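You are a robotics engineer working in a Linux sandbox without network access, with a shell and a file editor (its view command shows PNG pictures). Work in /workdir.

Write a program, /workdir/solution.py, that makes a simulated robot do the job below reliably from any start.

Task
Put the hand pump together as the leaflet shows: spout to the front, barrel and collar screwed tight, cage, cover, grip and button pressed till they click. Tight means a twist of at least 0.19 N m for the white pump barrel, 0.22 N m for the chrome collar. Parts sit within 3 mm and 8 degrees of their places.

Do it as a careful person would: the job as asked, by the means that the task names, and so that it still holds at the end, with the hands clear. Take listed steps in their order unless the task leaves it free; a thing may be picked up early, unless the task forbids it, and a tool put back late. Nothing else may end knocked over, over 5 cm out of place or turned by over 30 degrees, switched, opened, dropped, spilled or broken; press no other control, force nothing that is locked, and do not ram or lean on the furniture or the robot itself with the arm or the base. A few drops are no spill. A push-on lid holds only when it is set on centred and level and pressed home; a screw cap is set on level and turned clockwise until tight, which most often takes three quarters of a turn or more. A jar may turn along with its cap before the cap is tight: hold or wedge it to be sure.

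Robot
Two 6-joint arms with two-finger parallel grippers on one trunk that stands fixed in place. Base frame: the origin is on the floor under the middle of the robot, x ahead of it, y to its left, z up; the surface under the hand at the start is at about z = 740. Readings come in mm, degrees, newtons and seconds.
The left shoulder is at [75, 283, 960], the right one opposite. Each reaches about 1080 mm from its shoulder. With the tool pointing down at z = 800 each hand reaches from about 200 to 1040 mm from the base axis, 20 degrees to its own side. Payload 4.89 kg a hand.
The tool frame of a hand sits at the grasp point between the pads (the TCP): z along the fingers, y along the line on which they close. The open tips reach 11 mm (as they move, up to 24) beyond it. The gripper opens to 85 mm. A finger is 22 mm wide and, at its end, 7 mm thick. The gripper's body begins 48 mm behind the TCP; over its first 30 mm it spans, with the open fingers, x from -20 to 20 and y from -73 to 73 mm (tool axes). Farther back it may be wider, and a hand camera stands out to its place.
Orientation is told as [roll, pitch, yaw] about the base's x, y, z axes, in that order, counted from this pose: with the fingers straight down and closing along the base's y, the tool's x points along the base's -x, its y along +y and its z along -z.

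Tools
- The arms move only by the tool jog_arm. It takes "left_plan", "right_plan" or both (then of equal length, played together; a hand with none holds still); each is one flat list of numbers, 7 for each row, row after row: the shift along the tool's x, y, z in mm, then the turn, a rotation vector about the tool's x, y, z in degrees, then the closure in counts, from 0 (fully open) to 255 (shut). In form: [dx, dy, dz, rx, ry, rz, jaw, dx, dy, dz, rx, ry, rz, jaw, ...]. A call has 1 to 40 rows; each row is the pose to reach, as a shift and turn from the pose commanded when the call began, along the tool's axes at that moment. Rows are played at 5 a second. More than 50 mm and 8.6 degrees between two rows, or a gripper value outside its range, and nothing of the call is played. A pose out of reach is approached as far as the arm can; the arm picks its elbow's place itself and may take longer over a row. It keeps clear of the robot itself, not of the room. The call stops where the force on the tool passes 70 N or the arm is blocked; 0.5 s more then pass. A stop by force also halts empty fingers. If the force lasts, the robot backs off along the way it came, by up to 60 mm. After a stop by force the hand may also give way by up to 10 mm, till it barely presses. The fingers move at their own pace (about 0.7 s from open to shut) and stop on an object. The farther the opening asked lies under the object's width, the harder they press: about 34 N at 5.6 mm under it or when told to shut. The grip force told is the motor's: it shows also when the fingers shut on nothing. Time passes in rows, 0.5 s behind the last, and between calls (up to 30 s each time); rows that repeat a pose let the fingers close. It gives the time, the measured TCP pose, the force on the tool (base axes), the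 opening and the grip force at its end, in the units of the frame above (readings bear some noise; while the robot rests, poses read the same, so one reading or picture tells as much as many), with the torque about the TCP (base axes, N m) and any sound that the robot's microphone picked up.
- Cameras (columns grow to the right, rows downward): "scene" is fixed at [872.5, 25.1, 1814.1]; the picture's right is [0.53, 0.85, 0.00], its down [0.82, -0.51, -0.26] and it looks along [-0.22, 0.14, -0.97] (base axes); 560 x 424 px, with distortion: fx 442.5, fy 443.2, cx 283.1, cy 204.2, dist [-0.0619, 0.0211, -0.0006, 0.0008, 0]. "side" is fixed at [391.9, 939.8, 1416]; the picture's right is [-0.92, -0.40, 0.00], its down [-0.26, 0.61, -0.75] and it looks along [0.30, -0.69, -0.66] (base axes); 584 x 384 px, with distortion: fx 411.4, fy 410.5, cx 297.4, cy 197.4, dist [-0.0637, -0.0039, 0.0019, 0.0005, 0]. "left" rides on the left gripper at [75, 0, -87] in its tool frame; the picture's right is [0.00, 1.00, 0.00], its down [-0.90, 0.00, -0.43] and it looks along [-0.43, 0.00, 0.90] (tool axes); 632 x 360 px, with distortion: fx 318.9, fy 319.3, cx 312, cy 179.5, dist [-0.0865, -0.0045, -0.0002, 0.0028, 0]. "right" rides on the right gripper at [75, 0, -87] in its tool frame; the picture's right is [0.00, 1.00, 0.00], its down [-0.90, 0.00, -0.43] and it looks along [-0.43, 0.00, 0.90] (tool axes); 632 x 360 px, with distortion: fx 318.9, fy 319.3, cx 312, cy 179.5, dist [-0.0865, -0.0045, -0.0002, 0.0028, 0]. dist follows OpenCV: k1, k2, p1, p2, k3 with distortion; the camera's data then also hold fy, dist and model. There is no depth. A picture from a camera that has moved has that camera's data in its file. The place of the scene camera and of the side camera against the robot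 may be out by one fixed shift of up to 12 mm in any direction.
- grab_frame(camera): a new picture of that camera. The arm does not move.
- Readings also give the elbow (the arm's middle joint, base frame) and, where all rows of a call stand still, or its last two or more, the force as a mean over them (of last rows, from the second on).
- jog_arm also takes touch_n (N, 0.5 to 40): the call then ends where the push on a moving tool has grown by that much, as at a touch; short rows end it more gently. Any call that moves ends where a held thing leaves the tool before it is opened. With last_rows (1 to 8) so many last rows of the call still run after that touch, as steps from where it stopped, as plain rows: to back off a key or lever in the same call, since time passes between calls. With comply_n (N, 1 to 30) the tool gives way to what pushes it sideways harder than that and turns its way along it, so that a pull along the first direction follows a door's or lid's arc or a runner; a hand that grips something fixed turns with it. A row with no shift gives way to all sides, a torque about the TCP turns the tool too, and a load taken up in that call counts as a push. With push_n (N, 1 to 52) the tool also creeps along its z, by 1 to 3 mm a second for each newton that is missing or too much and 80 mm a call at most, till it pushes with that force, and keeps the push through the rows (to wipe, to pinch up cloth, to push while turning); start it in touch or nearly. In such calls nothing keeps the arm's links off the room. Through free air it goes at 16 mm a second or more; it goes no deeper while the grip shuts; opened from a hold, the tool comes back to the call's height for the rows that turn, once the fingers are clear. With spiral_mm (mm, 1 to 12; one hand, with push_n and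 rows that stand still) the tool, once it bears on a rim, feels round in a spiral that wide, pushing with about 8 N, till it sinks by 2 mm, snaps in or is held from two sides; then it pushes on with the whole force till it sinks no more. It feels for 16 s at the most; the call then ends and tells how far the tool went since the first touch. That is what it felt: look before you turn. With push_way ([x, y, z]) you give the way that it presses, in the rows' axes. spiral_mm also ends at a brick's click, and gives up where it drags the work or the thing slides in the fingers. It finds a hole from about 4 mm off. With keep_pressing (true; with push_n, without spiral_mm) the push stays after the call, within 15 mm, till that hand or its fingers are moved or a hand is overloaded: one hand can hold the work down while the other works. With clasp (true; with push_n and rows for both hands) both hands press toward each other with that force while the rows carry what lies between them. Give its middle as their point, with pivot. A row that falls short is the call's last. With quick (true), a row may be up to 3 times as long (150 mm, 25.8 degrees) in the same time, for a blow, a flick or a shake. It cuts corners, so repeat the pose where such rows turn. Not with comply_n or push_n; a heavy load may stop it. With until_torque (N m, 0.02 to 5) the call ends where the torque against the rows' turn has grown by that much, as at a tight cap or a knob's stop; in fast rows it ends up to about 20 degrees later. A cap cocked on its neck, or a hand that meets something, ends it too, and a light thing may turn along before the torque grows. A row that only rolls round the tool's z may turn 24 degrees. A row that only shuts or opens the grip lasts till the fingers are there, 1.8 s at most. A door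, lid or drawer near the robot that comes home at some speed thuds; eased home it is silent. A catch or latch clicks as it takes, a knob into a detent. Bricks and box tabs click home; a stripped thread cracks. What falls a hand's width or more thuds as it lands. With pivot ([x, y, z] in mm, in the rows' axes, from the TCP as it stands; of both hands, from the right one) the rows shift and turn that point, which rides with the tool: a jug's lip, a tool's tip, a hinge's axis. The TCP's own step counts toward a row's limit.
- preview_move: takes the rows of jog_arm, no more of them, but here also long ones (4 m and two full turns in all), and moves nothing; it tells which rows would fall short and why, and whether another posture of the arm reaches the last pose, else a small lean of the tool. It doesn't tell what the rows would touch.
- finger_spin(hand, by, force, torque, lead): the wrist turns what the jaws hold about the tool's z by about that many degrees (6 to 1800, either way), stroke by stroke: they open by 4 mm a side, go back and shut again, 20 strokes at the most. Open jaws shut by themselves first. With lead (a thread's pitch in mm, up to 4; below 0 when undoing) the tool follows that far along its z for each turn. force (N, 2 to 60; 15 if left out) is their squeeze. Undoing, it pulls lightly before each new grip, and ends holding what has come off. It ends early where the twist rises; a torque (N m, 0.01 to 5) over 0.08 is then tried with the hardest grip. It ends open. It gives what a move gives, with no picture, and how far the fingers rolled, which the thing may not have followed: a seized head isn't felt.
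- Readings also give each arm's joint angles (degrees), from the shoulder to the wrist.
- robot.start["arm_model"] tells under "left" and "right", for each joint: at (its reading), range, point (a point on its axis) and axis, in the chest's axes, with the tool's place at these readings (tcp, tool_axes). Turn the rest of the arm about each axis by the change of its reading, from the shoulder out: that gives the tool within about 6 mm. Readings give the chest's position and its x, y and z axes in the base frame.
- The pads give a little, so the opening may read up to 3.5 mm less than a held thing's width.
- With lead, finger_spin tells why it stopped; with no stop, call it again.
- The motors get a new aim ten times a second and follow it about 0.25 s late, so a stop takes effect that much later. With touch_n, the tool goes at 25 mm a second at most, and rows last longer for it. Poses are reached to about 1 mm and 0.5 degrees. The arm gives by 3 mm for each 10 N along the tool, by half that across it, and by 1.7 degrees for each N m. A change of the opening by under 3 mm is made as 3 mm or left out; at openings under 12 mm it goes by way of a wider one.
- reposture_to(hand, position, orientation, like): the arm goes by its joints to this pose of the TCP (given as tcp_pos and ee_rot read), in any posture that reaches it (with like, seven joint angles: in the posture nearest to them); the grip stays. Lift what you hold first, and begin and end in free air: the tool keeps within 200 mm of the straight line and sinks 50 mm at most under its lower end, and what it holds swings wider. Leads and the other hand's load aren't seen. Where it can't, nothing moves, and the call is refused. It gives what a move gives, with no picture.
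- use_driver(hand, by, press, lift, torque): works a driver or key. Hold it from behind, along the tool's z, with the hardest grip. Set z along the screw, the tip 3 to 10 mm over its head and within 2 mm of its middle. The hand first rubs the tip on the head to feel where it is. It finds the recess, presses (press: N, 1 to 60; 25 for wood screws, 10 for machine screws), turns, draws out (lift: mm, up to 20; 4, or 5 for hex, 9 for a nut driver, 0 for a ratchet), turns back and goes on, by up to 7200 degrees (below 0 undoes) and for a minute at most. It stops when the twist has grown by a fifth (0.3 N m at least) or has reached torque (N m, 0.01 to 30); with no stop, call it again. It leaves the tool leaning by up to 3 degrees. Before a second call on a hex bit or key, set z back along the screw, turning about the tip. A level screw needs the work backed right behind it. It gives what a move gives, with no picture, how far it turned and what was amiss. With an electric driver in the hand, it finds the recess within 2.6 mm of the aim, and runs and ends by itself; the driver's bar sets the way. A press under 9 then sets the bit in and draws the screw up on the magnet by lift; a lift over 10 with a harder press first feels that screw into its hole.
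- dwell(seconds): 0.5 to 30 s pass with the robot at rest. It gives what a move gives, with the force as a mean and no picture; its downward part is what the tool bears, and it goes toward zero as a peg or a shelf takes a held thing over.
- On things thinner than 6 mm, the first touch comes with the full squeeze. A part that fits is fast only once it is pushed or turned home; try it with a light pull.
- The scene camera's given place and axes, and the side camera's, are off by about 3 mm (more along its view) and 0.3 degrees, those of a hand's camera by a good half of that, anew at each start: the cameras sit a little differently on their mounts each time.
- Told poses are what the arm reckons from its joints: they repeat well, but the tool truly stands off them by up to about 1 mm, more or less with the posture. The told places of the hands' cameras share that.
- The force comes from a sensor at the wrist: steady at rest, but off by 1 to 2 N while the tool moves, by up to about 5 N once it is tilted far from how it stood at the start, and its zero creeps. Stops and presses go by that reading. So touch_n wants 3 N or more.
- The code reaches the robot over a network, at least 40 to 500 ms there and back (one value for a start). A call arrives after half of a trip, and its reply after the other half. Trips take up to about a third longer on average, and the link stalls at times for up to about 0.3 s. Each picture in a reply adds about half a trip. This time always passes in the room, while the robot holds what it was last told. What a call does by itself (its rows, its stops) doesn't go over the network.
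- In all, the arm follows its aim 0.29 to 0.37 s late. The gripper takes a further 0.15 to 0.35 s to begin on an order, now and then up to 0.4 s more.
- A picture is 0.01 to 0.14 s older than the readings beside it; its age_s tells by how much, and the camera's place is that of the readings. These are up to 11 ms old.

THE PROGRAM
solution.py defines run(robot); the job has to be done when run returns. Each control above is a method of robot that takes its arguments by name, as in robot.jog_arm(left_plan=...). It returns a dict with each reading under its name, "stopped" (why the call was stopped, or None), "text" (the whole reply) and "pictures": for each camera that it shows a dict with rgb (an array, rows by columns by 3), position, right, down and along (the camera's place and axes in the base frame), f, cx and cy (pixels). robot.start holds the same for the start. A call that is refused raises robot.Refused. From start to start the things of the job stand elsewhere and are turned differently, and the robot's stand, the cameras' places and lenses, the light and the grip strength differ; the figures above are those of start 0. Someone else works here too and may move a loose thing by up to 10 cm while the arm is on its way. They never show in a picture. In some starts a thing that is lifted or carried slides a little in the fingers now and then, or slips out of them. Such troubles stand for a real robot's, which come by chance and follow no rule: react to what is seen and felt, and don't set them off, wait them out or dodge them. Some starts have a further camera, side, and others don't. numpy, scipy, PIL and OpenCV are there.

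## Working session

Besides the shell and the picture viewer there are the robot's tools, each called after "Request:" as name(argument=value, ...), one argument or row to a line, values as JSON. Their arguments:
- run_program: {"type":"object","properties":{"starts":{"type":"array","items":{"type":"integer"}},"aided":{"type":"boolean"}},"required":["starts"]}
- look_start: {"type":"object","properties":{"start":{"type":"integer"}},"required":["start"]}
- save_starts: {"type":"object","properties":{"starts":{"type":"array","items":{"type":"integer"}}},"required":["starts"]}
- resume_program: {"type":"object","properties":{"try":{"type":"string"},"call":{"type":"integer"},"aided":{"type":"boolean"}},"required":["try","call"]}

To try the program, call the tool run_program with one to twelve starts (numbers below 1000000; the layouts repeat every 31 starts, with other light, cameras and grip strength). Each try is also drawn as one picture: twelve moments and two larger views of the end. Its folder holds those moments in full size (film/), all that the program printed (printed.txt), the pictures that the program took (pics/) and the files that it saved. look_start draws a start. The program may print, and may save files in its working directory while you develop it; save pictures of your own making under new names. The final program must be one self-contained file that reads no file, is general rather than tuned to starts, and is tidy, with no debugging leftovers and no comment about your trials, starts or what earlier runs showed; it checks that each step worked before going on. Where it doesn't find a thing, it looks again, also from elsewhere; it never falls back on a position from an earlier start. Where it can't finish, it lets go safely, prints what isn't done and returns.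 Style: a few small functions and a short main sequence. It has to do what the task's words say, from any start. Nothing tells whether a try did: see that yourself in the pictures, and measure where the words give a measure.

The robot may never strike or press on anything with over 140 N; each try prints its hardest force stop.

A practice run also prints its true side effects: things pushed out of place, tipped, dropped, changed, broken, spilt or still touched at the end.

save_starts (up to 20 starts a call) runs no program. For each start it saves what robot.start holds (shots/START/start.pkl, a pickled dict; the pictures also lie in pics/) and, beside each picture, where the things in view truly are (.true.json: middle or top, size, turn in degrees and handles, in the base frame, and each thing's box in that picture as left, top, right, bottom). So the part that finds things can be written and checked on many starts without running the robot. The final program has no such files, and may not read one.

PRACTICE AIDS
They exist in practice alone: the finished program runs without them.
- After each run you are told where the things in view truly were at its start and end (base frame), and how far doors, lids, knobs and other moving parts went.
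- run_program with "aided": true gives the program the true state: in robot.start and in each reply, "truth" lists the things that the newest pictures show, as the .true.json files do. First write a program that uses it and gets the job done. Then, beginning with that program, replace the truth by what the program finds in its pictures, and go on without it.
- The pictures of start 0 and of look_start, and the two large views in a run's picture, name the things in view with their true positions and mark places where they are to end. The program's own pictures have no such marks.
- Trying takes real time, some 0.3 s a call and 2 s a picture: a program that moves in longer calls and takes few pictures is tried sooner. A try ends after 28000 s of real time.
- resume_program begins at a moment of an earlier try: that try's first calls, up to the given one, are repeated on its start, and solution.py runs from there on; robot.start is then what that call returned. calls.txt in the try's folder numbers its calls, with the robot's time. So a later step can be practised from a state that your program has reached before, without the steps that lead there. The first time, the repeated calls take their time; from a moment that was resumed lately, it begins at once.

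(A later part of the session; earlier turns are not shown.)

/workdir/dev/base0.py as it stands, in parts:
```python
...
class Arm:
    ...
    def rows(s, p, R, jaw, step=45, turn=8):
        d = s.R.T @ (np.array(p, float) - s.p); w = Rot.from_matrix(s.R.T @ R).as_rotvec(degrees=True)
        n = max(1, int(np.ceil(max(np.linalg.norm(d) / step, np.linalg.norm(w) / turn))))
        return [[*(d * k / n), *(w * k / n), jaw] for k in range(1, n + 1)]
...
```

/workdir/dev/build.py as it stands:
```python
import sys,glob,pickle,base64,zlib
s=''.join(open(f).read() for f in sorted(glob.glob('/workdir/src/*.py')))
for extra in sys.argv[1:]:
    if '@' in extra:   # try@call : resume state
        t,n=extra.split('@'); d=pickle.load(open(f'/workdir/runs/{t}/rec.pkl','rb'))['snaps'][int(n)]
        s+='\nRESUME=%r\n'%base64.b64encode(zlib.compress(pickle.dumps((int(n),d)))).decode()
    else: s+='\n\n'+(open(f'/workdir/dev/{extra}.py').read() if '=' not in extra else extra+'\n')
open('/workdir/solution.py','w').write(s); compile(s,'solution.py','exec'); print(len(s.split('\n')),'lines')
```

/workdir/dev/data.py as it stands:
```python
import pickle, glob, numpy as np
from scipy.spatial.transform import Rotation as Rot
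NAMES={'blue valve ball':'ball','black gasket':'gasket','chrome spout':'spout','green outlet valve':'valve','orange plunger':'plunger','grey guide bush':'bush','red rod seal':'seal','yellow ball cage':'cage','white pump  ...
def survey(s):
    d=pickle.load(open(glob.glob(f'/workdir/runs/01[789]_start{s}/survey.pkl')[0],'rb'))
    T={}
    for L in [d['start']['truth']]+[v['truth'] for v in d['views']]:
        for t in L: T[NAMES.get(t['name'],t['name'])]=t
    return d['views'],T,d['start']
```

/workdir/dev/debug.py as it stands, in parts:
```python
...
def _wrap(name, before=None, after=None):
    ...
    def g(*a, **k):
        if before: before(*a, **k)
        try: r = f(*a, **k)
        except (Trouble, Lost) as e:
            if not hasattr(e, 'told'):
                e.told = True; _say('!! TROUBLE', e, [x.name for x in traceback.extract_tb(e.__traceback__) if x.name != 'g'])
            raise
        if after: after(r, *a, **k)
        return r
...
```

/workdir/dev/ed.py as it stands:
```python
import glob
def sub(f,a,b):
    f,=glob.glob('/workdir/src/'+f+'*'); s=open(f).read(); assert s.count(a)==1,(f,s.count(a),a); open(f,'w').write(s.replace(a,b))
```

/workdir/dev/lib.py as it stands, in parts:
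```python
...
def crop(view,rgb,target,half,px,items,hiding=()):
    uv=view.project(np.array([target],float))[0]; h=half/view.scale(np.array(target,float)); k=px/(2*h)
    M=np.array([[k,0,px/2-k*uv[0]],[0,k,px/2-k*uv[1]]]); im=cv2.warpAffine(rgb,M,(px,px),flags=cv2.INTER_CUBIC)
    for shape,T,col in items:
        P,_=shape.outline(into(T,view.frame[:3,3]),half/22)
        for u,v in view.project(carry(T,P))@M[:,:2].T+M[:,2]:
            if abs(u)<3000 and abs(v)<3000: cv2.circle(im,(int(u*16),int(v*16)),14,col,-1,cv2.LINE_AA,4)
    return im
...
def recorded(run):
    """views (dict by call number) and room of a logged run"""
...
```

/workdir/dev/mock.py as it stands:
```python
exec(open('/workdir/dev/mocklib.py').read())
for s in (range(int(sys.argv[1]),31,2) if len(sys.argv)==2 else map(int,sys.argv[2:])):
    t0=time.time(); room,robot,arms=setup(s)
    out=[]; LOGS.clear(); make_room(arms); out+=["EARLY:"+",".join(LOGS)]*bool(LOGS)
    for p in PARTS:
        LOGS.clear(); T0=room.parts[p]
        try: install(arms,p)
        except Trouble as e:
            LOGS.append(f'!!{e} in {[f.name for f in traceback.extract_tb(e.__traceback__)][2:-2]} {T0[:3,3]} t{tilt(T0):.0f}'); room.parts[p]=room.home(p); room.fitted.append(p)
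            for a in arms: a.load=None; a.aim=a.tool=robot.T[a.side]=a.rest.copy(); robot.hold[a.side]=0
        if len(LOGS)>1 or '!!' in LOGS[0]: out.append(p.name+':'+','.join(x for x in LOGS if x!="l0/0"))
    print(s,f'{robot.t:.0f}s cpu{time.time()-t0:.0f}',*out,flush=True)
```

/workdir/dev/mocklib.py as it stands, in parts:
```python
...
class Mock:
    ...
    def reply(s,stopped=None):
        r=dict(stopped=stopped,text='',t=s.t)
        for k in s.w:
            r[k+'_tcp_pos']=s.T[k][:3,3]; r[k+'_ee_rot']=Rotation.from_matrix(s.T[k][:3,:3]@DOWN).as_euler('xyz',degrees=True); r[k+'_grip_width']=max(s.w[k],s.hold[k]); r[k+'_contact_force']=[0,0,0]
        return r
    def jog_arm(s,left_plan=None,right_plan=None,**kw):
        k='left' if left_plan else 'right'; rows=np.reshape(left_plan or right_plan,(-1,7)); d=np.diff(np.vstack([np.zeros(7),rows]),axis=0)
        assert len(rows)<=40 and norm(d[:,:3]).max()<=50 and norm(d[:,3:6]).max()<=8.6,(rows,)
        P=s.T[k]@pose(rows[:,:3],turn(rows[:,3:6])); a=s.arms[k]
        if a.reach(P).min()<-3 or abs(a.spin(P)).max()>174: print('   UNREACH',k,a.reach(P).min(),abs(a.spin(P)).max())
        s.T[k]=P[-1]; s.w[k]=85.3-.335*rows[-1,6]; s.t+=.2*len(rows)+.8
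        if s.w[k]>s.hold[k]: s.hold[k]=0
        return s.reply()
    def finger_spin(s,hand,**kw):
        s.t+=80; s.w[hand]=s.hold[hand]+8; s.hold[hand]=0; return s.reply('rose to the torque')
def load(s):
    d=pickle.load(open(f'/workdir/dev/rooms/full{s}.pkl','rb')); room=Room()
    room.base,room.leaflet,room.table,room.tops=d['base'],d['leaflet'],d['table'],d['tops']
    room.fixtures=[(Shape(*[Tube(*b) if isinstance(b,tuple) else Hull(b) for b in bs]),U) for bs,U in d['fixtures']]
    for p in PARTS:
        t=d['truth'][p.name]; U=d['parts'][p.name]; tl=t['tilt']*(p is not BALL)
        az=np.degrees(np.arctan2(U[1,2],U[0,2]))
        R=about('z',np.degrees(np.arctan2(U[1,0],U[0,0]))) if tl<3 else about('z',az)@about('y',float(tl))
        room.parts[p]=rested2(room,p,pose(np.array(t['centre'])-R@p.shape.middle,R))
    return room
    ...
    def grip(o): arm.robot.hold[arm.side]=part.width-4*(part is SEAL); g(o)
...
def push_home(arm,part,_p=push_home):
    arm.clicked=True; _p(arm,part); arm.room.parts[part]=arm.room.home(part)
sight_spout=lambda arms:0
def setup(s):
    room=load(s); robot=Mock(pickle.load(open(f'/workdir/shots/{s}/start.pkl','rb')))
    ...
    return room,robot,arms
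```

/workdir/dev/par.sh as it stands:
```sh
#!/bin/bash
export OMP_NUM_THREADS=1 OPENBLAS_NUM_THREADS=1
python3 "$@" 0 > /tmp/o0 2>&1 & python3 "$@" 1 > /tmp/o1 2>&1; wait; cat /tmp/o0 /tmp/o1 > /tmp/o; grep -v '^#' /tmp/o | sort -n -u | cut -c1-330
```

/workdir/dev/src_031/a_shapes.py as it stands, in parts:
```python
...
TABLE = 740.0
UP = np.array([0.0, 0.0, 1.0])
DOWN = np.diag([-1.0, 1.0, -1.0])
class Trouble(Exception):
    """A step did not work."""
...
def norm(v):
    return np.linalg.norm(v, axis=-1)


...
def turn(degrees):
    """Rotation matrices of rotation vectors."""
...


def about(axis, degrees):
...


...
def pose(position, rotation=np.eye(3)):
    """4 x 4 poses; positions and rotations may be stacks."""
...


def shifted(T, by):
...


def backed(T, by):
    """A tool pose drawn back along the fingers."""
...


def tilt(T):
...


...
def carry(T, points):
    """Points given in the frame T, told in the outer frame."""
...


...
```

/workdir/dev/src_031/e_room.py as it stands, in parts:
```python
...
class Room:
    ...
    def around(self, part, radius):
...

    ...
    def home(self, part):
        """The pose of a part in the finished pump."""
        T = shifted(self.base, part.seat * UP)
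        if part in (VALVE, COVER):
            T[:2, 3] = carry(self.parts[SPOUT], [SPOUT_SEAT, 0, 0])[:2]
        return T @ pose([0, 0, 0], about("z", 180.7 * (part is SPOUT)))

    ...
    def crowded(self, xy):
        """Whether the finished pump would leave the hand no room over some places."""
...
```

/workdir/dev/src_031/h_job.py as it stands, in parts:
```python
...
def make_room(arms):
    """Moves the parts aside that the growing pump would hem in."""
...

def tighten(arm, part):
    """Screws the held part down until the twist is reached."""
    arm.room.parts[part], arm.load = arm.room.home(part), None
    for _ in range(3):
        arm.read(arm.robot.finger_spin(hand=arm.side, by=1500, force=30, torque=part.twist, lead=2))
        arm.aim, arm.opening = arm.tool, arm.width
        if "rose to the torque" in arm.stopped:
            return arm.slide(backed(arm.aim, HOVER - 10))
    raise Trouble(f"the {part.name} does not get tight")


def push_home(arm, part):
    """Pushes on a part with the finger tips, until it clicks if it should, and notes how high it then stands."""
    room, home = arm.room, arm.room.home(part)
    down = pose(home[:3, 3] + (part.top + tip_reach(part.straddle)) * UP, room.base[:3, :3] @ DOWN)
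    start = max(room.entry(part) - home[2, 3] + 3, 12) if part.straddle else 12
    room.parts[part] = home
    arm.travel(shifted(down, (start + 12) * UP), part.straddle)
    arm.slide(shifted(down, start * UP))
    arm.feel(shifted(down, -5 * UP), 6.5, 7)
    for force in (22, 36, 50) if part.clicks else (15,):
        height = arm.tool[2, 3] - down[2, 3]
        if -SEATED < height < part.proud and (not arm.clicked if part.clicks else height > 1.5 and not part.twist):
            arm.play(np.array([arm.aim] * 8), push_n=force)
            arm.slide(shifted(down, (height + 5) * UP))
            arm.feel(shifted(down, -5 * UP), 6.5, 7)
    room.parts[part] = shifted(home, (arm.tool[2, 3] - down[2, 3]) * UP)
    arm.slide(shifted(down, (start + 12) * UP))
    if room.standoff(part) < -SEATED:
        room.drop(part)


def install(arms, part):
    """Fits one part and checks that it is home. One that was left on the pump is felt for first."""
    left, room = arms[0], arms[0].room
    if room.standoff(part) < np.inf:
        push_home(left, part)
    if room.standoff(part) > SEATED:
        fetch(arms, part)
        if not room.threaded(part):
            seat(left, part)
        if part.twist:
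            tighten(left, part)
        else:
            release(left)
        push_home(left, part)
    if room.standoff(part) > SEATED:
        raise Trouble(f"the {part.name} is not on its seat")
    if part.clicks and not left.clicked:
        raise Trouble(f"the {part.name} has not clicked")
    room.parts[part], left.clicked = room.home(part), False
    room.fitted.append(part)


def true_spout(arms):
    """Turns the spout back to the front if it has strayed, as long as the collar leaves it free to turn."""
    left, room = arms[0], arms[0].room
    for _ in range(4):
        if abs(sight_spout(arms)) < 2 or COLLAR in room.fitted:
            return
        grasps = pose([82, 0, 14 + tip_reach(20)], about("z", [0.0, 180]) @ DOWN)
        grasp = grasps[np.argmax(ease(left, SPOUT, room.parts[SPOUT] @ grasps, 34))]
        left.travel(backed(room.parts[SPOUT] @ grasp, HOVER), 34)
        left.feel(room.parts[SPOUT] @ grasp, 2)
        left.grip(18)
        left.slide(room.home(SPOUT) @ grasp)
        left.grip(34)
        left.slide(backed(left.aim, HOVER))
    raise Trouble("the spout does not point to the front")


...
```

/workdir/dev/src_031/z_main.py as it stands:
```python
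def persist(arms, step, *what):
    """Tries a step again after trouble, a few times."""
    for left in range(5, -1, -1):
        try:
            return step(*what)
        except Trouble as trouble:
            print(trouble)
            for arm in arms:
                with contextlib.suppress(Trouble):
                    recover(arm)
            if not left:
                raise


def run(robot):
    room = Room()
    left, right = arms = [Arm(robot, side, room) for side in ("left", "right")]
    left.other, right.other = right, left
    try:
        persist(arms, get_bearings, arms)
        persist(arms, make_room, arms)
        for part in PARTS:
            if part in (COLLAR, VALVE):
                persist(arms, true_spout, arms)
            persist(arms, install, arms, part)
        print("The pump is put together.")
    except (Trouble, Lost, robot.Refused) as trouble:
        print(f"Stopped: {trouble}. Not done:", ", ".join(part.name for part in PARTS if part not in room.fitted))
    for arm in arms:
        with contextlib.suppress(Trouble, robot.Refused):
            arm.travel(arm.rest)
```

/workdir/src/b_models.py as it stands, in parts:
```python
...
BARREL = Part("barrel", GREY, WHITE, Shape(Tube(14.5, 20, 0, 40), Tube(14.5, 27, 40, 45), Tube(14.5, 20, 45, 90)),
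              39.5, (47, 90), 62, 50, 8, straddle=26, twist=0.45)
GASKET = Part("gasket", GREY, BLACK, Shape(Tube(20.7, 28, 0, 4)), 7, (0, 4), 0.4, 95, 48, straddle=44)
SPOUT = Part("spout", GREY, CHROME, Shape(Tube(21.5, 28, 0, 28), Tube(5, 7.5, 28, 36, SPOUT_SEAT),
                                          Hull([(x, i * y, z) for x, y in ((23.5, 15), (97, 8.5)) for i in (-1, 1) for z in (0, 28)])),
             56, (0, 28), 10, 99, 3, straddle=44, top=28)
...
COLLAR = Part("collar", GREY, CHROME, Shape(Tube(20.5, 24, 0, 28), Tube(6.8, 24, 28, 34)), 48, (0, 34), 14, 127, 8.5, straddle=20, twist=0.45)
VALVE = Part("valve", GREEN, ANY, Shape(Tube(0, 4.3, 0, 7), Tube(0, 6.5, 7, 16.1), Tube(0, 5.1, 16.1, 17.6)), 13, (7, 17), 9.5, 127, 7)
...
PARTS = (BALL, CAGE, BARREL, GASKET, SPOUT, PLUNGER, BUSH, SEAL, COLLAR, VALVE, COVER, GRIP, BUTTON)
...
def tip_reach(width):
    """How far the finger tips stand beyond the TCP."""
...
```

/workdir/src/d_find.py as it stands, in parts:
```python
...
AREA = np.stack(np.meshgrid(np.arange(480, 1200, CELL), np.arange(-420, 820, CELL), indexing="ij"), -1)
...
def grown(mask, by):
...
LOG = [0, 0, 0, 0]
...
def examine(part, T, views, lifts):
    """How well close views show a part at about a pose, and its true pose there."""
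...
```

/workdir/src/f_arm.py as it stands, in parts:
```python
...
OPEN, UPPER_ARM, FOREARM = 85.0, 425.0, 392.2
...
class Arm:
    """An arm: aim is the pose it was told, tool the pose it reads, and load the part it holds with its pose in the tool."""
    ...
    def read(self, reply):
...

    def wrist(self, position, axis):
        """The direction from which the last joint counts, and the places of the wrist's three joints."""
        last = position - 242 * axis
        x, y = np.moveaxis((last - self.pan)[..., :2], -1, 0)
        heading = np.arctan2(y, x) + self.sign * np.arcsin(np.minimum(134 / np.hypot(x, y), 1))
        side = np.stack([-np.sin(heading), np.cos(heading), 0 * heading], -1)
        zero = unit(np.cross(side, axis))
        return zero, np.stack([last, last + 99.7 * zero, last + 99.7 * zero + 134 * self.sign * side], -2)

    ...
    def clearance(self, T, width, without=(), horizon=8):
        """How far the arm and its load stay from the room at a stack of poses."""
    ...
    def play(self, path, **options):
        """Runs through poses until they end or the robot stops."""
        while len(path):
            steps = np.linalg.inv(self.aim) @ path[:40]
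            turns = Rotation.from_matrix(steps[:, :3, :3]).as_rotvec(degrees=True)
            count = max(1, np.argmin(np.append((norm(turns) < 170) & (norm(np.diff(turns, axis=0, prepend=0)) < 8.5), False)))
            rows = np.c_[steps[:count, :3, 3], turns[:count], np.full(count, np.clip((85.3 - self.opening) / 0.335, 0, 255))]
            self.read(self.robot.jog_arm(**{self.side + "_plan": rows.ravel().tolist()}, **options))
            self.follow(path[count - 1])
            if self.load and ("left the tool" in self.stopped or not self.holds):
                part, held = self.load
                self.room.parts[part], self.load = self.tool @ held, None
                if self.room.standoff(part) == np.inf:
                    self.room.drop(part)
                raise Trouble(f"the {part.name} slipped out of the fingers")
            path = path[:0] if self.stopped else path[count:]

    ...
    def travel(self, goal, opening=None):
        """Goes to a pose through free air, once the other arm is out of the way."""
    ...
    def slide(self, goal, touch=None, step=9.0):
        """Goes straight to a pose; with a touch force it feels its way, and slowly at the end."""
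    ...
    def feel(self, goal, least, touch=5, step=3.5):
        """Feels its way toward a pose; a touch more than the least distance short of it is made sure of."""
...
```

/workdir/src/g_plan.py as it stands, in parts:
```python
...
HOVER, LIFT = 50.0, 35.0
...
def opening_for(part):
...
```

```bash
cd /workdir; grep -n "gasket" runs/029_start19/log.txt | grep -v jog | cut -c1-170 | head -70; cat dev/dbg_close.py; cat dev/crops.py
```

```text
33:      gasket at [704.5 174.1 741.6] tilt 0.3 err [-0.5  0.1 -0.4] true tilt 0 
48:[55 142s]   examine 0.71 gasket at [705.1 174.  742. ] tilt 0.0 err [ 0.1  0.  -0. ] true tilt 0
49:[55 142s]   examine 0.71 gasket at [705.2 174.  742. ] tilt 0.0 err [ 0.2  0.  -0. ] true tilt 0
50:[55 142s] located gasket at [705.1 174.  742. ] tilt 0.0 err [ 0.1  0.  -0. ] true tilt 0
51:[55 142s] pick left gasket lean 20 tool tilt 20 [ 8.2 23.  27. ]
59:[63 168s]   hold gasket at [695.4 641.8 777.2] tilt 2.2 err [ 0.4 -0.2  0.2] true tilt 2 changed [-3.9  0.1 -1.2 -1.1 -1.8 -0.4]
155:[147 453s]   examine 0.74 gasket at [692.6 640.3 742. ] tilt 0.0 err [ 0.6  0.3 -0. ] true tilt 0
156:[147 453s]   examine 0.73 gasket at [692.7 640.3 742. ] tilt 0.0 err [ 0.7  0.3 -0. ] true tilt 0
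157:[147 453s] located gasket at [692.6 640.3 742. ] tilt 0.0 err [ 0.6  0.3 -0. ] true tilt 0
158:[147 453s] pick left gasket lean 20 tool tilt 20 [-8.2 23.  27. ]
163:[152 466s] !! TROUBLE the fingers did not get the gasket ['pick']
173:[161 486s]   examine -0.53 gasket at [698.6 634.2 742. ] tilt 0.0 err [-45.4  14.2  -0. ] true tilt 0
180:[173 512s]   examine 0.73 gasket at [744.1 619.8 742. ] tilt 0.0 err [ 0.1 -0.2 -0. ] true tilt 0
181:[173 512s]   examine 0.73 gasket at [744.1 619.9 742. ] tilt 0.0 err [ 0.1 -0.1 -0. ] true tilt 0
182:[173 512s] located gasket at [744.1 619.8 742. ] tilt 0.0 err [ 0.1 -0.2 -0. ] true tilt 0
183:[173 512s] pick left gasket lean 20 tool tilt 20 [-22.   10.5  27. ]
190:[180 531s] seat gasket
192:[182 538s]   hold gasket at [793.7 229.2 907.8] tilt 6.1 err [ 2.7  0.2 -0.2] true tilt 7 changed [0. 0. 0. 0. 0. 0.]
195:[184 543s] seated gasket [ 0.6  0.2 45.4]
206:[194 563s] PUSHED gasket 44.5 clicked False
207:[194 563s] !! TROUBLE the gasket is not on its seat ['install']
219:[202 578s] PUSHED gasket 43.4 clicked False
220:[202 578s] !! TROUBLE there is no way to take the gasket ['move']
232:[210 597s] PUSHED gasket 43.9 clicked False
233:[210 597s] !! TROUBLE there is no way to take the gasket ['move']
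245:[218 622s] PUSHED gasket 43.4 clicked False
246:[218 622s] !! TROUBLE there is no way to take the gasket ['move']
258:[226 641s] PUSHED gasket 43.5 clicked False
259:[226 641s] !! TROUBLE there is no way to take the gasket ['move']
import sys; sys.path[:0]=['/workdir/dev']; jobs=sys.argv[1:]; sys.argv=['x','0']
from att import *
ims=[]
for job in jobs:
    run,name=job.split(':'); sys.argv[:]=['x',name,'0']
    for p,views,t,room in closeups(run):
        c=np.array(t['centre']); point=carry(room.parts[p],p.coloured.middle)
        region=(norm(AREA-point[:2])<22+0.2*p.shape.radius)&room.table
        rests={lift: region & grown(room.tops == lift, 12) for lift in (0, 8, 16)}
        found=sorted(candidates([o for o in PARTS if o.colour==p.colour],views,rests,2),key=lambda o:-o[0]); print(job,t['tilt'],point-c)
        for sc,q,T in found[:5]:
            likeness(q,T,views); print('  ',q.name,'%.2f'%sc,carry(T,q.shape.middle)-c,'t%.0f'%tilt(T),np.round(LOG,2))
        T=next((T for _,q,T in found if q is p),None)
        ims+=[crop(v,v.rgb,c,1.5*p.shape.radius,300,[(p.shape,T,(255,0,255))]*(T is not None)) for v in views]
ims+=[0*ims[0]]*(-len(ims)%4)
Image.fromarray(np.vstack([np.hstack(ims[i:i+4]) for i in range(0,len(ims),4)])).save('/tmp/s.png')
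import sys; sys.path[:0]=['/workdir/dev']
from lib import *
# crops.py part half run:n,n,n run:n...   (part centre from truth if there, else from belief)
part,half=PART[sys.argv[1]],float(sys.argv[2]); ims=[]
for arg in sys.argv[3:]:
    run,ns=arg.split(':'); V,info,room,at=recorded(run)
    for n in map(int,ns.split(',')):
        v=V[n]; e=info[n]; T=e['tool']@e['load'][1] if e['load'] else e['parts'].get(part.name)
        c=np.array(e['truth'][part.name]['centre'])-[0,.8,0] if part.name in e['truth'] else carry(T,part.shape.middle)
        im=crop(v,v.rgb,c,half,250,[(part.shape,T,(255,0,255))]*(T is not None and bool(int(__import__('os').environ.get('O',0)))))
        cv2.putText(im,f"{run[:3]}.{run[9:]} {n}",(3,12),0,0.45,(255,255,0),1); ims.append(im)
k=min(5,len(ims)); ims+=[0*ims[0]]*(-len(ims)%k)
Image.fromarray(np.vstack([np.hstack(ims[i:i+k]) for i in range(0,len(ims),k)])).save('/tmp/s.png')
```

```bash
cd /workdir; cat > /tmp/t1.py <<'EOF'
import sys; sys.path[:0]=['/workdir/dev']
from lib import *
V,info,room,at=recorded('029_start14')
ns=[n for n in info if 190<n<300 and info[n]['by']=='look_at']
print(ns)
for group in ([n for n in ns if 196<n<=202],[n for n in ns if 230<n<=236],[n for n in ns if 286<n<=292]):
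    views=[V[n] for n in group]; t=info[group[-1]]['truth']['gasket']; t0=time.time()
    T=room.parts[GASKET]; lifts=np.unique(room.tops[room.around(GASKET,32)])
    s,U=examine(GASKET,T,views,lifts); print(group,lifts,'%.2f'%s,carry(U,GASKET.shape.middle)-t['centre'],tilt(U),t['tilt'],np.round(LOG,2),time.time()-t0)
ims=[crop(v,v.rgb,t['centre'],50,300,[(GASKET.shape,U,(255,0,255))]) for v in views]
Image.fromarray(np.hstack(ims)).save('/tmp/s.png')
EOF
python3 /tmp/t1.py
```

```text
[191, 193, 195, 197, 199, 202, 204, 206, 208, 232, 234, 236, 238, 240, 242, 288, 290, 292, 294, 296, 298]
[197, 199, 202] [ 0 16] 0.70 [ 0.3  -0.56 -1.08] 30.890998040614686 149 [ 0.4   0.62  0.06 -1.43  0.  ] 1.4556324481964111
[232, 234, 236] [ 0 16] 0.60 [ 0.45 -0.7  -1.15] 30.890867489404112 149 [ 0.39  0.64  0.04 -1.44  0.  ] 1.4242839813232422
[288, 290, 292] [ 0 16] 0.60 [ 0.66 -0.91 -1.69] 29.521229389602453 149 [ 0.4   0.63  0.04 -1.41  0.  ] 1.3818094730377197
```

```bash
cd /workdir; for d in runs/028* runs/029*; do echo "$d: $(grep -h ' fin ' $d/log.txt | sed -e 's/.*\] w //' -e 's/the twist at the wrist rose to the torque asked for/TIGHT/' -e 's/fingers rolled//' | tr '\n' '|') grip $(grep -B4 'seat barrel' $d/log.txt | grep -o 'w [0-9.]* [0-9.]*' | tail -1)"; done
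```

```text
runs/028_start0: 58.1 0.1  : 1060.0|58.3 0.1 TIGHT : 8.0|69.7 0.0  : 1060.0|68.9 0.1 TIGHT : 33.0| grip w 39.2 33.1
runs/028_start1: 58.0 0.1  : 1060.0|58.0 0.1 TIGHT : 8.0|70.5 0.1  : 1060.0|70.5 0.1 TIGHT : 27.0| grip w 39.1 39.1
runs/028_start2: 58.1 0.0  : 1070.0|58.8 0.0 TIGHT : 0.0|70.3 0.0  : 1070.0|70.3 0.0 TIGHT : 9.0| grip w 39.2 54.5
runs/028_start3: 58.1 0.0  : 1060.0|58.3 0.1 TIGHT : 7.0|70.4 0.0  : 1060.0|70.8 0.1 TIGHT : 27.0| grip w 39.2 30.4
runs/028_start7: 58.0 0.1  : 1070.0|58.0 0.0 TIGHT : 9.0|70.8 0.0  : 1070.0|70.8 0.1 TIGHT : 23.0| grip w 39.2 33.3
runs/028_start8:  grip 
runs/029_start10: 58.9 0.0  : 1070.0|58.9 0.0 TIGHT : 0.0| grip w 39.7 43.4
runs/029_start11: 58.8 0.0  : 1060.0|58.8 0.0 TIGHT : 8.0| grip w 39.6 39.0
runs/029_start12: 59.9 0.0  : 1060.0|59.2 0.1 TIGHT : 7.0|70.0 0.0  : 1060.0|69.7 0.0 TIGHT : 27.0| grip w 40.0 36.7
runs/029_start13: 57.6 0.1  : 1060.0|58.1 0.1 TIGHT : 7.0|70.8 0.1  : 1060.0|70.3 0.1 TIGHT : 37.0| grip w 38.9 44.9
runs/029_start14: 58.5 0.0  : 870.0|58.9 0.1 TIGHT : 204.0| grip w 39.5 58.7
runs/029_start15:  grip 
runs/029_start16: 58.0 0.0  : 880.0|57.6 0.0 TIGHT : 206.0| grip w 39.2 38.6
runs/029_start17: 59.2 0.1  : 1060.0|57.9 0.0 TIGHT : 9.0|69.6 0.0  : 1060.0|69.6 0.2 TIGHT : 19.0| grip w 39.2 30.9
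runs/029_start18: 58.0 0.1  : 890.0|58.0 0.1 TIGHT : 181.0| grip w 38.7 37.4
runs/029_start19: 58.0 0.1  : 1060.0|58.0 0.0 TIGHT : 8.0| grip w 38.8 40.0
runs/029_start8: 58.5 0.0  : 1060.0|58.5 0.0 TIGHT : 9.0|69.6 0.1  : 1060.0|69.6 0.1 TIGHT : 33.0| grip w 39.6 41.5
runs/029_start9: 58.9 0.0  : 1060.0|59.7 0.0 TIGHT : 7.0|69.4 0.1  : 1060.0|68.2 0.1 TIGHT : 27.0| grip w 40.2 48.5
```

```bash
cd /workdir; grep -E "after spin|step|open|spout yaw|end" runs/031_start9/log.txt runs/030_start9/log.txt | cut -c1-140 | head -70
```

```text
runs/031_start9/log.txt:[343 987s] after spin [-116.0, -89.0, -7.0]
runs/031_start9/log.txt:[345 1018s] after spin [-116.0, -91.0, 53.0]
runs/031_start9/log.txt:[347 1038s] after spin [-116.0, -92.0, -147.0]
runs/031_start9/log.txt:[349 1056s] after spin [-116.0, -92.0, 112.0]
runs/031_start9/log.txt:[351 1072s] after spin [-116.0, -92.0, 12.0]
runs/031_start9/log.txt:[356 1082s] step 22.1 tz 0.030 [-116.0, -92.0, 5.0]
runs/031_start9/log.txt:[358 1083s] step 14.1 tz 0.010 [-116.0, -92.0, -3.0]
runs/031_start9/log.txt:[360 1085s] step 6.0 tz 0.000 [-116.0, -92.0, -11.0]
runs/031_start9/log.txt:[362 1086s] step -2.0 tz 0.000 [-116.0, -92.0, -19.0]
runs/031_start9/log.txt:[364 1088s] step -10.1 tz 0.030 [-116.0, -92.0, -27.0]
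runs/031_start9/log.txt:[366 1090s] step -17.9 tz 0.010 [-116.0, -92.0, -35.0]
runs/031_start9/log.txt:[368 1091s] step -26.0 tz 0.030 [-116.0, -92.0, -43.0]
runs/031_start9/log.txt:[370 1093s] step -29.0 tz 0.030 [-116.0, -92.0, -46.0]
runs/031_start9/log.txt:[372 1094s] step -32.0 tz 0.040 [-116.0, -92.0, -49.0]
runs/031_start9/log.txt:[374 1096s] step -35.1 tz 0.010 [-116.0, -92.0, -52.0]
runs/031_start9/log.txt:[376 1098s] step -38.0 tz 0.040 [-116.0, -92.0, -55.0]
runs/031_start9/log.txt:[378 1099s] step -41.0 tz 0.020 [-116.0, -92.0, -58.0]
runs/031_start9/log.txt:[380 1101s] step -44.1 tz 0.080 [-116.0, -92.0, -61.0]
runs/031_start9/log.txt:[382 1103s] step -46.7 tz 0.110 [-116.0, -92.0, -64.0]
runs/031_start9/log.txt:[384 1104s] step -49.7 tz 0.170 [-116.0, -92.0, -67.0]
runs/031_start9/log.txt:[386 1106s] step -52.4 tz 0.290 [-116.0, -92.0, -69.0]
runs/031_start9/log.txt:[388 1107s] step -55.6 tz 0.350 [-118.0, -94.0, -72.0]
runs/031_start9/log.txt:[390 1109s] step -58.4 tz 0.490 [-119.0, -95.0, -75.0]
runs/031_start9/log.txt:[392 1111s] step -61.0 tz 0.590 [-119.0, -95.0, -77.0]
runs/031_start9/log.txt:[394 1112s] step -63.9 tz 0.760 [-119.0, -95.0, -79.0]
runs/031_start9/log.txt:[396 1114s] open [-119.0, -95.0, -79.0]
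runs/031_start9/log.txt:[404 1130s] spout yaw -5.3 seat [739.2 183.3 839. ] -95.0
runs/031_start9/log.txt:[437 1166s] end [-110.0, -86.0, -70.0]
runs/031_start9/log.txt:[444 1182s] spout yaw 3.0 seat [739.4 175.2 839. ] -86.0
runs/030_start9/log.txt:[343 1036s] after spin [-116.0, -92.0, -24.0]
runs/030_start9/log.txt:[344 1039s]      . jog l 24  [794.3 177.7 904.8] [  0.3   0.  176.4] F [ 0.2 -0.1  0.8] w 69.4 0.1  left hand out of
runs/030_start9/log.txt:[345 1039s] REFUSED jog_arm row 1 steps farther than a row can; nothing moved {'left_plan': [-0.5114844728982462, -2
```

```bash
cd /workdir; cat > /tmp/e2.py <<'EOF'
import sys; sys.path[:0]=['/workdir/dev']
from ed import sub
import re,glob
f,=glob.glob('/workdir/src/h_*'); s=open(f).read()
a=s.index('def tighten(arm, part):'); b=s.index('def push_home(arm, part):')
s=s[:a]+'''def from_above(T, height, opening, yaw=0.0):
    """The tool pose that has the finger tips at a height on the axis of a pose."""
    return pose(T[:3, 3] + (height + tip_reach(opening)) * UP, about("z", yaw) @ DOWN)


def screw(arm, part, by):
    """Turns a part on its thread by some degrees at most, lets go of it, and tells whether it got tight."""
    arm.room.parts[part], arm.load = arm.room.home(part), None
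    arm.read(arm.robot.finger_spin(hand=arm.side, by=by, force=30, torque=part.twist, lead=2))
    arm.aim, arm.opening, tight = arm.tool, arm.width, "rose to the torque" in arm.stopped
    arm.slide(backed(arm.aim, HOVER - 10))
    return tight


def tighten(arm, part):
    """Takes a part that is screwed most of the way down, and turns it until the twist is reached."""
    grasp = from_above(arm.room.home(part), part.tips, part.width)
    arm.travel(backed(grasp, HOVER), opening_for(part) + 6)
    arm.feel(grasp, 2, step=9)
    if norm(arm.tool[:3, 3] - grasp[:3, 3]) > 4 or not screw(arm, part, 720):
        raise Trouble(f"the {part.name} does not get tight")


def centre_gasket(arm):
    """Shuts the fingers round the barrel's top from two sides, so that a gasket which hangs there drops down."""
    home, height = arm.room.home(BARREL), BARREL.shape.height
    for yaw in (0.0, 90.0):
        arm.travel(from_above(home, height + 20, OPEN, yaw), OPEN)
        arm.feel(from_above(home, height - 6, OPEN, yaw), 2, step=9)
        arm.grip(55)
        arm.grip(OPEN)


'''+s[b:]
open(f,'w').write(s)
sub('h_','''    down = pose(home[:3, 3] + (part.top + tip_reach(part.straddle)) * UP, room.base[:3, :3] @ DOWN)
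''','''    down = from_above(home, part.top, part.straddle)
''')
sub('h_','''    room.parts[part] = home
    arm.travel(shifted(down''','''    room.parts[part] = home
    if part is GASKET:
        centre_gasket(arm)
    arm.travel(shifted(down''')
sub('h_','''            tighten(left, part)
        else:''','''            screw(left, part, 980)
        else:''')
sub('h_','''    """Turns the spout back to the front if it has strayed, as long as the collar leaves it free to turn."""
''','''    """Turns the spout back to the front if the collar has dragged it along."""
''')
sub('h_','''        if abs(sight_spout(arms)) < 2 or COLLAR in room.fitted:
            return
''','''        if abs(sight_spout(arms)) < tolerance:
            return
''')
sub('h_','''    for _ in range(4):
        if abs(sight''','''    for tolerance in (1.2, 1.2, 2, 3):
        if abs(sight''')
sub('e_','180.7 * (part is SPOUT)','181.5 * (part is SPOUT)')
sub('h_','''        except Trouble as trouble:
            print(trouble)
            for arm in arms:
                with contextlib.suppress(Trouble):
''','''        except Trouble as trouble:
            print(trouble)
            for arm in arms:
                with contextlib.suppress(Trouble):
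''')
sub('f_','''            self.read(self.robot.jog_arm(**{self.side + "_plan": rows.ravel().tolist()}, **options))
''','''            self.order(self.robot.jog_arm, **{self.side + "_plan": rows.ravel().tolist()}, **options)
''')
sub('f_','''    def wrist(self, position, axis):''','''    def order(self, control, **arguments):
        try:
            self.read(control(**arguments))
        except self.robot.Refused as refusal:
            raise Trouble(f"the robot refused: {refusal}") from None

    def wrist(self, position, axis):''')
sub('h_','''    arm.read(arm.robot.finger_spin(hand=arm.side, by=by, force=30, torque=part.twist, lead=2))
''','''    arm.order(arm.robot.finger_spin, hand=arm.side, by=by, force=30, torque=part.twist, lead=2)
''')
sub('z_','''            if part in (COLLAR, VALVE):
                persist(arms, true_spout, arms)
            persist(arms, install, arms, part)
''','''            if part is VALVE:
                persist(arms, sight_spout, arms)
            persist(arms, install, arms, part)
            if part is COLLAR:
                persist(arms, true_spout, arms)
            if part.twist:
                persist(arms, tighten, left, part)
''')
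sub('z_','(Trouble, Lost, robot.Refused)','(Trouble, Lost)')
sub('z_','suppress(Trouble, robot.Refused)','suppress(Trouble)')
# mock
f='/workdir/dev/mocklib.py'; s=open(f).read()
s=s.replace("r[k+'_contact_force']=[0,0,0]","r[k+'_contact_force']=[0,0,0]; r[k+'_grasp_force']=20*(s.hold[k]>0)")
open(f,'w').write(s)
f='/workdir/dev/mock.py'; s=open(f).read()
s=s.replace("try: install(arms,p)\n","try:\n            install(arms,p)\n            if p.twist: tighten(arms[0],p)\n")
s=s.replace("cpu{time.time()-t0:.0f}'","cpu{time.time()-t0:.0f} mem{resource.getrusage(0).ru_maxrss>>10}'").replace("exec(open","import resource\nexec(open")
open(f,'w').write(s)
EOF
python3 /tmp/e2.py; export OMP_NUM_THREADS=1 OPENBLAS_NUM_THREADS=1; time timeout 550 python3 dev/mock.py 0 15 0
```

```text
Traceback (most recent call last):
  File "/tmp/e2.py", line 64, in <module>
    sub('h_','''        except Trouble as trouble:
    ~~~^^^^^^^^^^^^^^^^^^^^^^^^^^^^^^^^^^^^^^^^^^^
  File "/workdir/dev/ed.py", line 3, in sub
    f,=glob.glob('/workdir/src/'+f+'*'); s=open(f).read(); assert s.count(a)==1,(f,s.count(a),a); open(f,'w').write(s.replace(a,b))
                                                                  ^^^^^^^^^^^^^
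AssertionError: ('/workdir/src/h_job.py', 0, '        except Trouble as trouble:\n            print(trouble)\n            for arm in arms:\n                with contextlib.suppress(Trouble):\n')
Traceback (most recent call last):
  File "/workdir/dev/mock.py", line 4, in <module>
    out=[]; LOGS.clear(); make_room(arms); out+=["EARLY:"+",".join(LOGS)]*bool(LOGS)
                          ~~~~~~~~~^^^^^^
  File "<string>", line 1445, in make_room
  File "<string>", line 39, in locate
  File "<string>", line 1319, in look_at
  File "<string>", line 1097, in travel
  File "<string>", line 1100, in travel
  File "<string>", line 1075, in play
  File "<string>", line 968, in read
KeyError: 'right_grasp_force'

real	0m0.422s
user	0m0.370s
sys	0m0.043s
```

```bash
cd /workdir; python3 - <<'EOF'
s=open('/tmp/e2.py').read()
i=s.index("sub('f_','''            self.read(self.robot.jog_arm")
exec("import sys,glob; sys.path[:0]=['/workdir/dev']\nfrom ed import sub\n"+s[i:])
EOF
export OMP_NUM_THREADS=1 OPENBLAS_NUM_THREADS=1; time timeout 550 python3 dev/mock.py 0 15 0
```

```text
15 1118s cpu21 mem163 EARLY:l20/20,l0/0 barrel:r46/52 seal:r8/8 cover:l8/8 button:l15/15Traceback (most recent call last):
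  File "/workdir/dev/mock.py", line 4, in <module>
    t0=time.time(); room,robot,arms=setup(s)
                                    ~~~~~^^^
  File "<string>", line 63, in setup
  File "<string>", line 29, in load
KeyError: 'cover'

real	0m21.410s
user	0m21.202s
sys	0m0.188s
```

```bash
cd /workdir; sed -i "s/U=d\['parts'\]\[p.name\]/U=d['parts'].get(p.name,np.eye(4))/" dev/mocklib.py; time timeout 570 dev/par.sh dev/mock.py
```

```text
0 993s cpu20 mem177 barrel:l46/52 gasket:l8/20,l20/20 cover:r46/45
1 1155s cpu24 mem154 ball:r45/45 plunger:r15/15 seal:r21/0 collar:l8/8 cover:l8/8 button:l15/15
2 1157s cpu21 mem177 EARLY:l0/0 gasket:r11/20,l20/20 plunger:l8/8 seal:l15/15 valve:l30/30 cover:l8/8 button:l15/15
3 1091s cpu20 mem165 plunger:l30/30 collar:l8/8 valve:l22/22 cover:l22/22 button:l15/15
4 1078s cpu17 mem177 EARLY:l0/0 ball:l30/30 barrel:l46/52 bush:l15/15 button:l25/0
5 1049s cpu22 mem221 EARLY:l0/0 barrel:l46/52 seal:r0/0 valve:l15/15
6 1209s cpu30 mem212 EARLY:l0/0 barrel:l1/98,l46/52 gasket:l8/20,l20/20 plunger:r30/30 seal:r0/0 valve:l8/8 cover:l8/8 button:l15/15
7 1014s cpu16 mem221 ball:l38/38 plunger:l30/30 valve:l15/15
8 1036s cpu22 mem212 barrel:l46/52 seal:l15/15 valve:r45/135,l45/45
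9 1087s cpu30 mem230 EARLY:l2/98 gasket:r20/20,l20/20 plunger:l42/52 seal:l15/15 cover:r44/45
10 1113s cpu24 mem246 EARLY:l0/0,l0/0 barrel:l46/52 plunger:l15/15 bush:l8/8 button:l8/8
11 1169s cpu23 mem230 EARLY:l0/0 ball:l8/8 barrel:l46/52 gasket:r11/20,l20/20 plunger:l22/22 seal:r38/37 button:l8/8
12 1060s cpu22 mem246 EARLY:l8/8 gasket:l20/20,l20/20 plunger:r22/22 seal:r12/15
13 1143s cpu33 mem230 gasket:r20/20,l20/20 plunger:l8/8 bush:l15/15 valve:r38/38 cover:r1/90,l37/52
14 1074s cpu18 mem246 barrel:l46/52 plunger:l30/30 bush:l15/15 seal:l22/22 cover:l21/0
15 1118s cpu22 mem230 EARLY:l20/20,l0/0 barrel:r46/52 seal:r8/8 cover:l8/8 button:l15/15
16 1040s cpu18 mem246 EARLY:l0/0 barrel:l46/52 bush:r22/22 cover:l8/8
17 1114s cpu24 mem230 EARLY:l20/20 barrel:l46/52 bush:l15/15 seal:r20/0 valve:r15/15 button:l8/8
18 1133s cpu22 mem246 ball:l15/15 gasket:l14/20,l20/20 plunger:l38/38 bush:r22/22 cover:l8/8 button:l22/22
19 1058s cpu20 mem230 EARLY:l20/20 plunger:l15/15 seal:r25/0 valve:r22/22
20 1002s cpu17 mem246 EARLY:l0/0 bush:l13/15 cover:r52/38
21 990s cpu15 mem230 EARLY:l0/0 barrel:l46/52 plunger:l15/15
22 1225s cpu27 mem246 EARLY:l20/20,l0/0,l0/0 ball:r8/8 plunger:r45/45 bush:r0/0 cover:l15/15 button:l22/22
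23 923s cpu11 mem230 button:l28/0
24 1133s cpu23 mem246 EARLY:l0/0,l0/0 ball:l38/38 plunger:r22/22 valve:r22/22 button:l7/22
25 1254s cpu38 mem245 ball:r0/0 barrel:l1/98,l46/52 plunger:l15/15 bush:r0/0 seal:r0/0 valve:l15/15 cover:l8/8 button:l8/8
26 1017s cpu18 mem246 EARLY:l0/0 barrel:l46/52 gasket:l20/30,l20/20 button:l22/0
27 1137s cpu32 mem247 EARLY:l0/0,l0/0 barrel:l46/52 bush:l22/0 collar:l8/8 cover:l15/15 button:l22/22
28 999s cpu19 mem246 EARLY:l20/20 plunger:l22/22 bush:l17/8
29 1186s cpu39 mem261 barrel:l46/52 gasket:r12/20,l20/20 plunger:l30/30 seal:r22/0 collar:l8/8 valve:l22/22 button:l22/8
30 1102s cpu26 mem246 EARLY:l0/0 ball:l15/15 plunger:r30/30 bush:r0/0 valve:l15/15
real	6m8.009s
user	11m38.591s
sys	0m4.505s
```

```bash
cd /workdir; cat > /tmp/t2.py <<'EOF'
exec(open('/workdir/dev/mocklib.py').read())
_l=Arm.lowered
def lowered(self,path,width):
    t0=time.time(); low=_l(self,path,width); part,held=self.load
    z=lambda P:(carry(P@held,part.shape.corners)[...,2].min(1)-TABLE).round().astype(int)
    print(part.name,len(path),len(low),'kept' if low is path else '','%.2fs'%(time.time()-t0),'gap %.0f %.0f'%tuple(self.clearance(w,width,horizon=30).min() for w in (path,low)),'\n  ',*z(path),'\n  ',*z(low))
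    return low
Arm.lowered=lowered
room,robot,arms=setup(10); make_room(arms)
for p in PARTS: install(arms,p)
EOF
OMP_NUM_THREADS=1 python3 /tmp/t2.py | cut -c1-220
```

```text
seal 36 36  0.11s gap 22 16 
   49 63 77 91 91 91 91 91 91 91 91 91 91 91 91 91 91 91 91 91 91 91 91 91 91 91 91 91 91 91 77 63 49 35 35 35 
   45 53 61 61 53 45 45 45 45 45 58 71 71 71 76 81 81 81 76 71 66 61 56 51 48 45 45 45 45 45 45 45 45 35 35 35
valve 30 30  0.09s gap 14 14 
   50 65 65 65 65 65 65 65 65 65 65 65 65 65 65 65 65 65 65 65 65 65 65 65 65 65 50 35 35 35 
   45 45 45 45 45 45 45 45 45 45 45 50 55 60 65 65 65 65 65 60 55 50 45 45 45 45 45 35 35 35
ball 37 39  0.17s gap 26 18 
   43 50 58 65 65 66 67 68 68 69 70 71 72 73 74 75 75 76 77 78 79 80 81 81 82 83 84 85 86 87 88 88 89 90 91 91 91 
   43 45 45 45 45 45 45 45 45 45 45 45 45 45 45 45 45 45 45 45 45 45 45 45 47 48 54 60 66 71 77 78 83 88 89 90 91 91 91
cage 19 20  0.07s gap 21 20 
   54 65 65 67 70 72 75 77 79 82 84 87 89 92 94 96 99 99 99 
   45 45 45 45 45 45 45 45 45 51 57 59 65 72 83 94 96 99 99 99
barrel 32 26  0.06s gap 30 30 
   51 67 83 99 99 99 100 99 98 97 96 95 92 88 83 79 75 71 68 66 64 62 61 61 62 63 65 65 50 35 35 35 
   45 45 45 45 45 45 45 45 45 45 45 45 45 45 45 45 45 45 45 45 45 45 45 35 35 35
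barrel 15 15  0.04s gap 17 17 
   50 65 65 69 73 76 80 84 88 92 96 99 103 103 103 
   45 45 45 45 45 45 53 60 76 92 96 99 103 103 103
gasket 18 20  0.08s gap 16 14 
   53 70 88 106 124 124 128 132 136 140 144 148 152 156 160 164 164 164 
   53 68 68 80 92 96 103 110 107 104 111 118 129 141 152 156 160 164 164 164
spout 25 26  0.10s gap 16 16 
   51 67 83 99 115 115 118 121 123 126 129 132 134 137 140 143 145 148 151 154 156 159 162 162 162 
   45 45 45 45 45 45 45 45 45 45 45 57 68 80 92 104 115 127 139 151 154 156 159 162 162 162
plunger 44 52  0.31s gap 28 17 
   59 74 90 106 121 137 153 168 168 168 168 168 168 168 168 168 168 168 168 168 168 168 168 168 168 168 168 168 168 168 168 168 168 168 152 135 118 102 85 68 52 35 35 35 
   45 45 45 45 45 45 45 45 52 58 58 58 53 48 45 52 58 63 68 68 68 73 78 90 102 113 125 137 148 158 168 168 168 168 163 158 148 138 127 115 103 92 80 68 57 45 45 45 45 35 35 35
plunger 18 18  0.06s gap 19 16 
   52 70 88 105 122 140 140 142 145 147 150 152 155 157 160 162 162 162 
   45 45 45 45 59 74 86 98 109 121 133 145 151 157 160 162 162 162
bush 52 60  0.27s gap 15 12 
   48 62 75 88 102 115 129 142 142 142 142 142 142 142 142 142 142 142 142 142 142 142 142 142 142 142 142 142 142 142 142 142 142 142 142 142 142 142 142 142 142 142 129 115 102 88 75 62 48 35 35 35 
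   45 45 45 45 45 45 45 45 45 45 45 45 45 45 45 45 45 45 45 45 58 72 83 95 107 118 130 142 142 142 142 142 130 118 107 94 82 70 58 47 45 45 45 45 45 45 45 45 45 45 45 45 45 45 45 45 45 35 35 35
bush 23 24  0.09s gap 18 14 
   53 70 88 105 122 140 140 144 149 153 158 162 167 171 175 180 184 189 193 198 202 202 202 
   45 45 45 45 45 45 45 45 61 76 88 99 110 122 133 144 156 169 181 193 198 202 202 202
seal 30 33  0.14s gap 15 15 
   49 63 78 92 92 97 101 106 111 116 120 125 130 135 140 144 149 154 159 164 168 173 178 183 188 192 197 202 202 202 
   45 45 45 45 45 45 45 45 45 45 45 45 45 45 45 45 45 59 74 85 97 108 121 133 145 156 168 180 192 197 202 202 202
collar 18 16  0.09s gap 13 13 
   60 78 95 113 130 148 165 165 170 174 179 183 188 193 197 202 202 202 
   45 53 61 77 92 108 124 140 156 172 188 193 197 202 202 202
valve 25 27  0.12s gap 17 17 
   50 65 65 70 74 79 83 88 93 97 102 106 111 116 120 125 129 134 139 143 148 152 157 157 157 
   45 45 45 45 45 45 45 45 45 45 45 45 45 45 57 69 82 94 106 119 123 136 148 152 157 157 157
cover 20 22  0.12s gap 15 15 
   54 65 65 72 79 85 92 99 106 112 119 126 133 140 146 153 160 167 167 167 
   45 45 45 45 45 45 45 45 45 60 76 89 103 116 130 138 146 153 160 167 167 167
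grip 23 25  0.13s gap 14 14 
   53 70 88 105 122 140 140 144 149 153 158 162 167 171 175 180 184 189 193 198 202 202 202 
   45 45 45 45 45 45 45 59 73 85 96 107 118 129 141 152 163 174 181 189 193 198 202 202 202
button 50 58  0.37s gap 29 13 
   68 84 101 117 134 150 167 184 200 217 217 217 217 217 217 217 217 217 217 217 217 217 217 217 217 217 217 217 217 217 217 217 217 217 217 217 217 200 184 167 151 134 118 101 85 68 52 35 35 35 
   47 45 45 45 45 45 45 45 45 45 45 45 45 47 50 61 73 85 97 109 121 133 145 157 167 177 192 207 212 217 217 217 217 217 212 207 195 183 171 159 147 135 123 111 99 88 76 64 54 45 45 45 45 45 45 35 35 35
button 23 26  0.13s gap 14 14 
   53 70 88 105 122 140 140 145 150 155 161 166 171 176 181 186 192 197 202 207 212 212 212 
   45 45 45 45 45 45 45 57 68 79 91 102 113 125 136 148 159 170 182 189 197 202 207 212 212 212
```

```bash
cd /workdir; python3 - <<'EOF'
import sys; sys.path[:0]=['/workdir/dev']
from ed import sub
sub('e_','''        worth -= 1e3 * grown(self.crowded(AREA), 10)
''','''        worth -= 1e3 * grown(self.crowded(AREA), 10) + norm(AREA - self.parts[part][:2, 3]) / 20
''')
EOF
time timeout 570 dev/par.sh dev/mock.py
```

```text
0 992s cpu24 mem176 barrel:l46/52 gasket:l8/20,l20/20 cover:r46/45
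1 1126s cpu24 mem155 ball:r45/45 plunger:r15/15 seal:r21/0 collar:l8/8 cover:l8/8 button:l15/15
2 1140s cpu28 mem176 EARLY:l0/0 gasket:r11/20,l20/20 plunger:l8/8 seal:l15/15 valve:l30/30 cover:l8/8 button:l15/15
3 1062s cpu24 mem166 plunger:l30/30 collar:l8/8 valve:l22/22 cover:l22/22 button:l15/15
4 1043s cpu22 mem176 EARLY:l0/0 ball:l30/30 barrel:l46/52 bush:l15/15 button:l25/0
5 1033s cpu26 mem221 EARLY:l0/0 barrel:l46/52 seal:r0/0 valve:l15/15
6 1194s cpu33 mem213 EARLY:l0/0 barrel:l1/98,l46/52 gasket:l8/20,l20/20 plunger:r30/30 seal:r0/0 valve:l8/8 cover:l8/8 button:l15/15
7 1006s cpu20 mem221 ball:l38/38 plunger:l30/30 valve:l15/15
8 1021s cpu22 mem213 barrel:l46/52 seal:l15/15 valve:r45/135,l45/45
9 1068s cpu32 mem230 EARLY:l2/98 gasket:r20/20,l20/20 plunger:l42/52 seal:l15/15 cover:r44/45
10 1092s cpu28 mem246 EARLY:l0/0,l0/0 barrel:l46/52 plunger:l15/15 bush:l8/8 button:l8/8
11 1172s cpu27 mem230 EARLY:l0/0 ball:l8/8 barrel:r46/52 gasket:r11/20,l20/20 plunger:l22/22 seal:r38/37 button:l8/8
12 1052s cpu25 mem246 EARLY:l8/8 gasket:l20/20,l20/20 plunger:r22/22 seal:r12/15
13 1124s cpu38 mem230 gasket:r20/20,l20/20 plunger:l8/8 bush:l15/15 valve:r38/38 cover:r1/90,l37/52
14 1052s cpu22 mem246 barrel:l46/52 plunger:l30/30 bush:l15/15 seal:l22/22 cover:l21/0
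15 1106s cpu24 mem230 EARLY:l20/20,l0/0 barrel:r46/52 seal:r8/8 cover:l8/8 button:l15/15
16 1023s cpu19 mem246 EARLY:l0/0 barrel:l46/52 bush:r22/22 cover:l8/8
17 1094s cpu21 mem230 EARLY:l20/20 barrel:l46/52 bush:l15/15 seal:r20/0 valve:r15/15 button:l8/8
18 1118s cpu22 mem246 ball:l15/15 gasket:l14/20,l20/20 plunger:l38/38 bush:r22/22 cover:l8/8 button:l22/22
19 1047s cpu18 mem230 EARLY:l20/20 plunger:l15/15 seal:r25/0 valve:r22/22
20 995s cpu16 mem246 EARLY:l0/0 bush:l13/15 cover:r52/38
21 976s cpu15 mem230 EARLY:l0/0 barrel:l46/52 plunger:l15/15
22 1204s cpu32 mem246 EARLY:l20/20,l0/0,l0/0 ball:r8/8 plunger:r45/45 bush:r0/0 cover:l15/15 button:l22/22
23 912s cpu14 mem230 button:l28/0
24 1121s cpu26 mem246 EARLY:l0/0,l0/0 ball:l38/38 plunger:r22/22 valve:r22/22 button:l7/22
25 1242s cpu40 mem246 ball:r0/0 barrel:l1/98,l46/52 plunger:l15/15 bush:r0/0 seal:r0/0 valve:l15/15 cover:l8/8 button:l8/8
26 1005s cpu15 mem246 EARLY:l0/0 barrel:l46/52 gasket:l20/30,l20/20 button:l22/0
27 1103s cpu28 mem248 EARLY:l0/0,l0/0 barrel:l46/52 bush:l22/0 collar:l8/8 cover:l15/15 button:l22/22
28 976s cpu18 mem246 EARLY:l20/20 plunger:l22/22 bush:l17/8
29 1168s cpu35 mem262 barrel:l46/52 gasket:r12/20,l20/20 plunger:l30/30 seal:r22/0 collar:l8/8 valve:l22/22 button:l22/8
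30 1080s cpu24 mem246 EARLY:l0/0 ball:l15/15 plunger:r30/30 bush:r0/0 valve:l15/15
real	6m25.617s
user	12m29.953s
sys	0m5.056s
```

```bash
cd /workdir; python3 dev/build.py debug
```

```text
1756 lines
```

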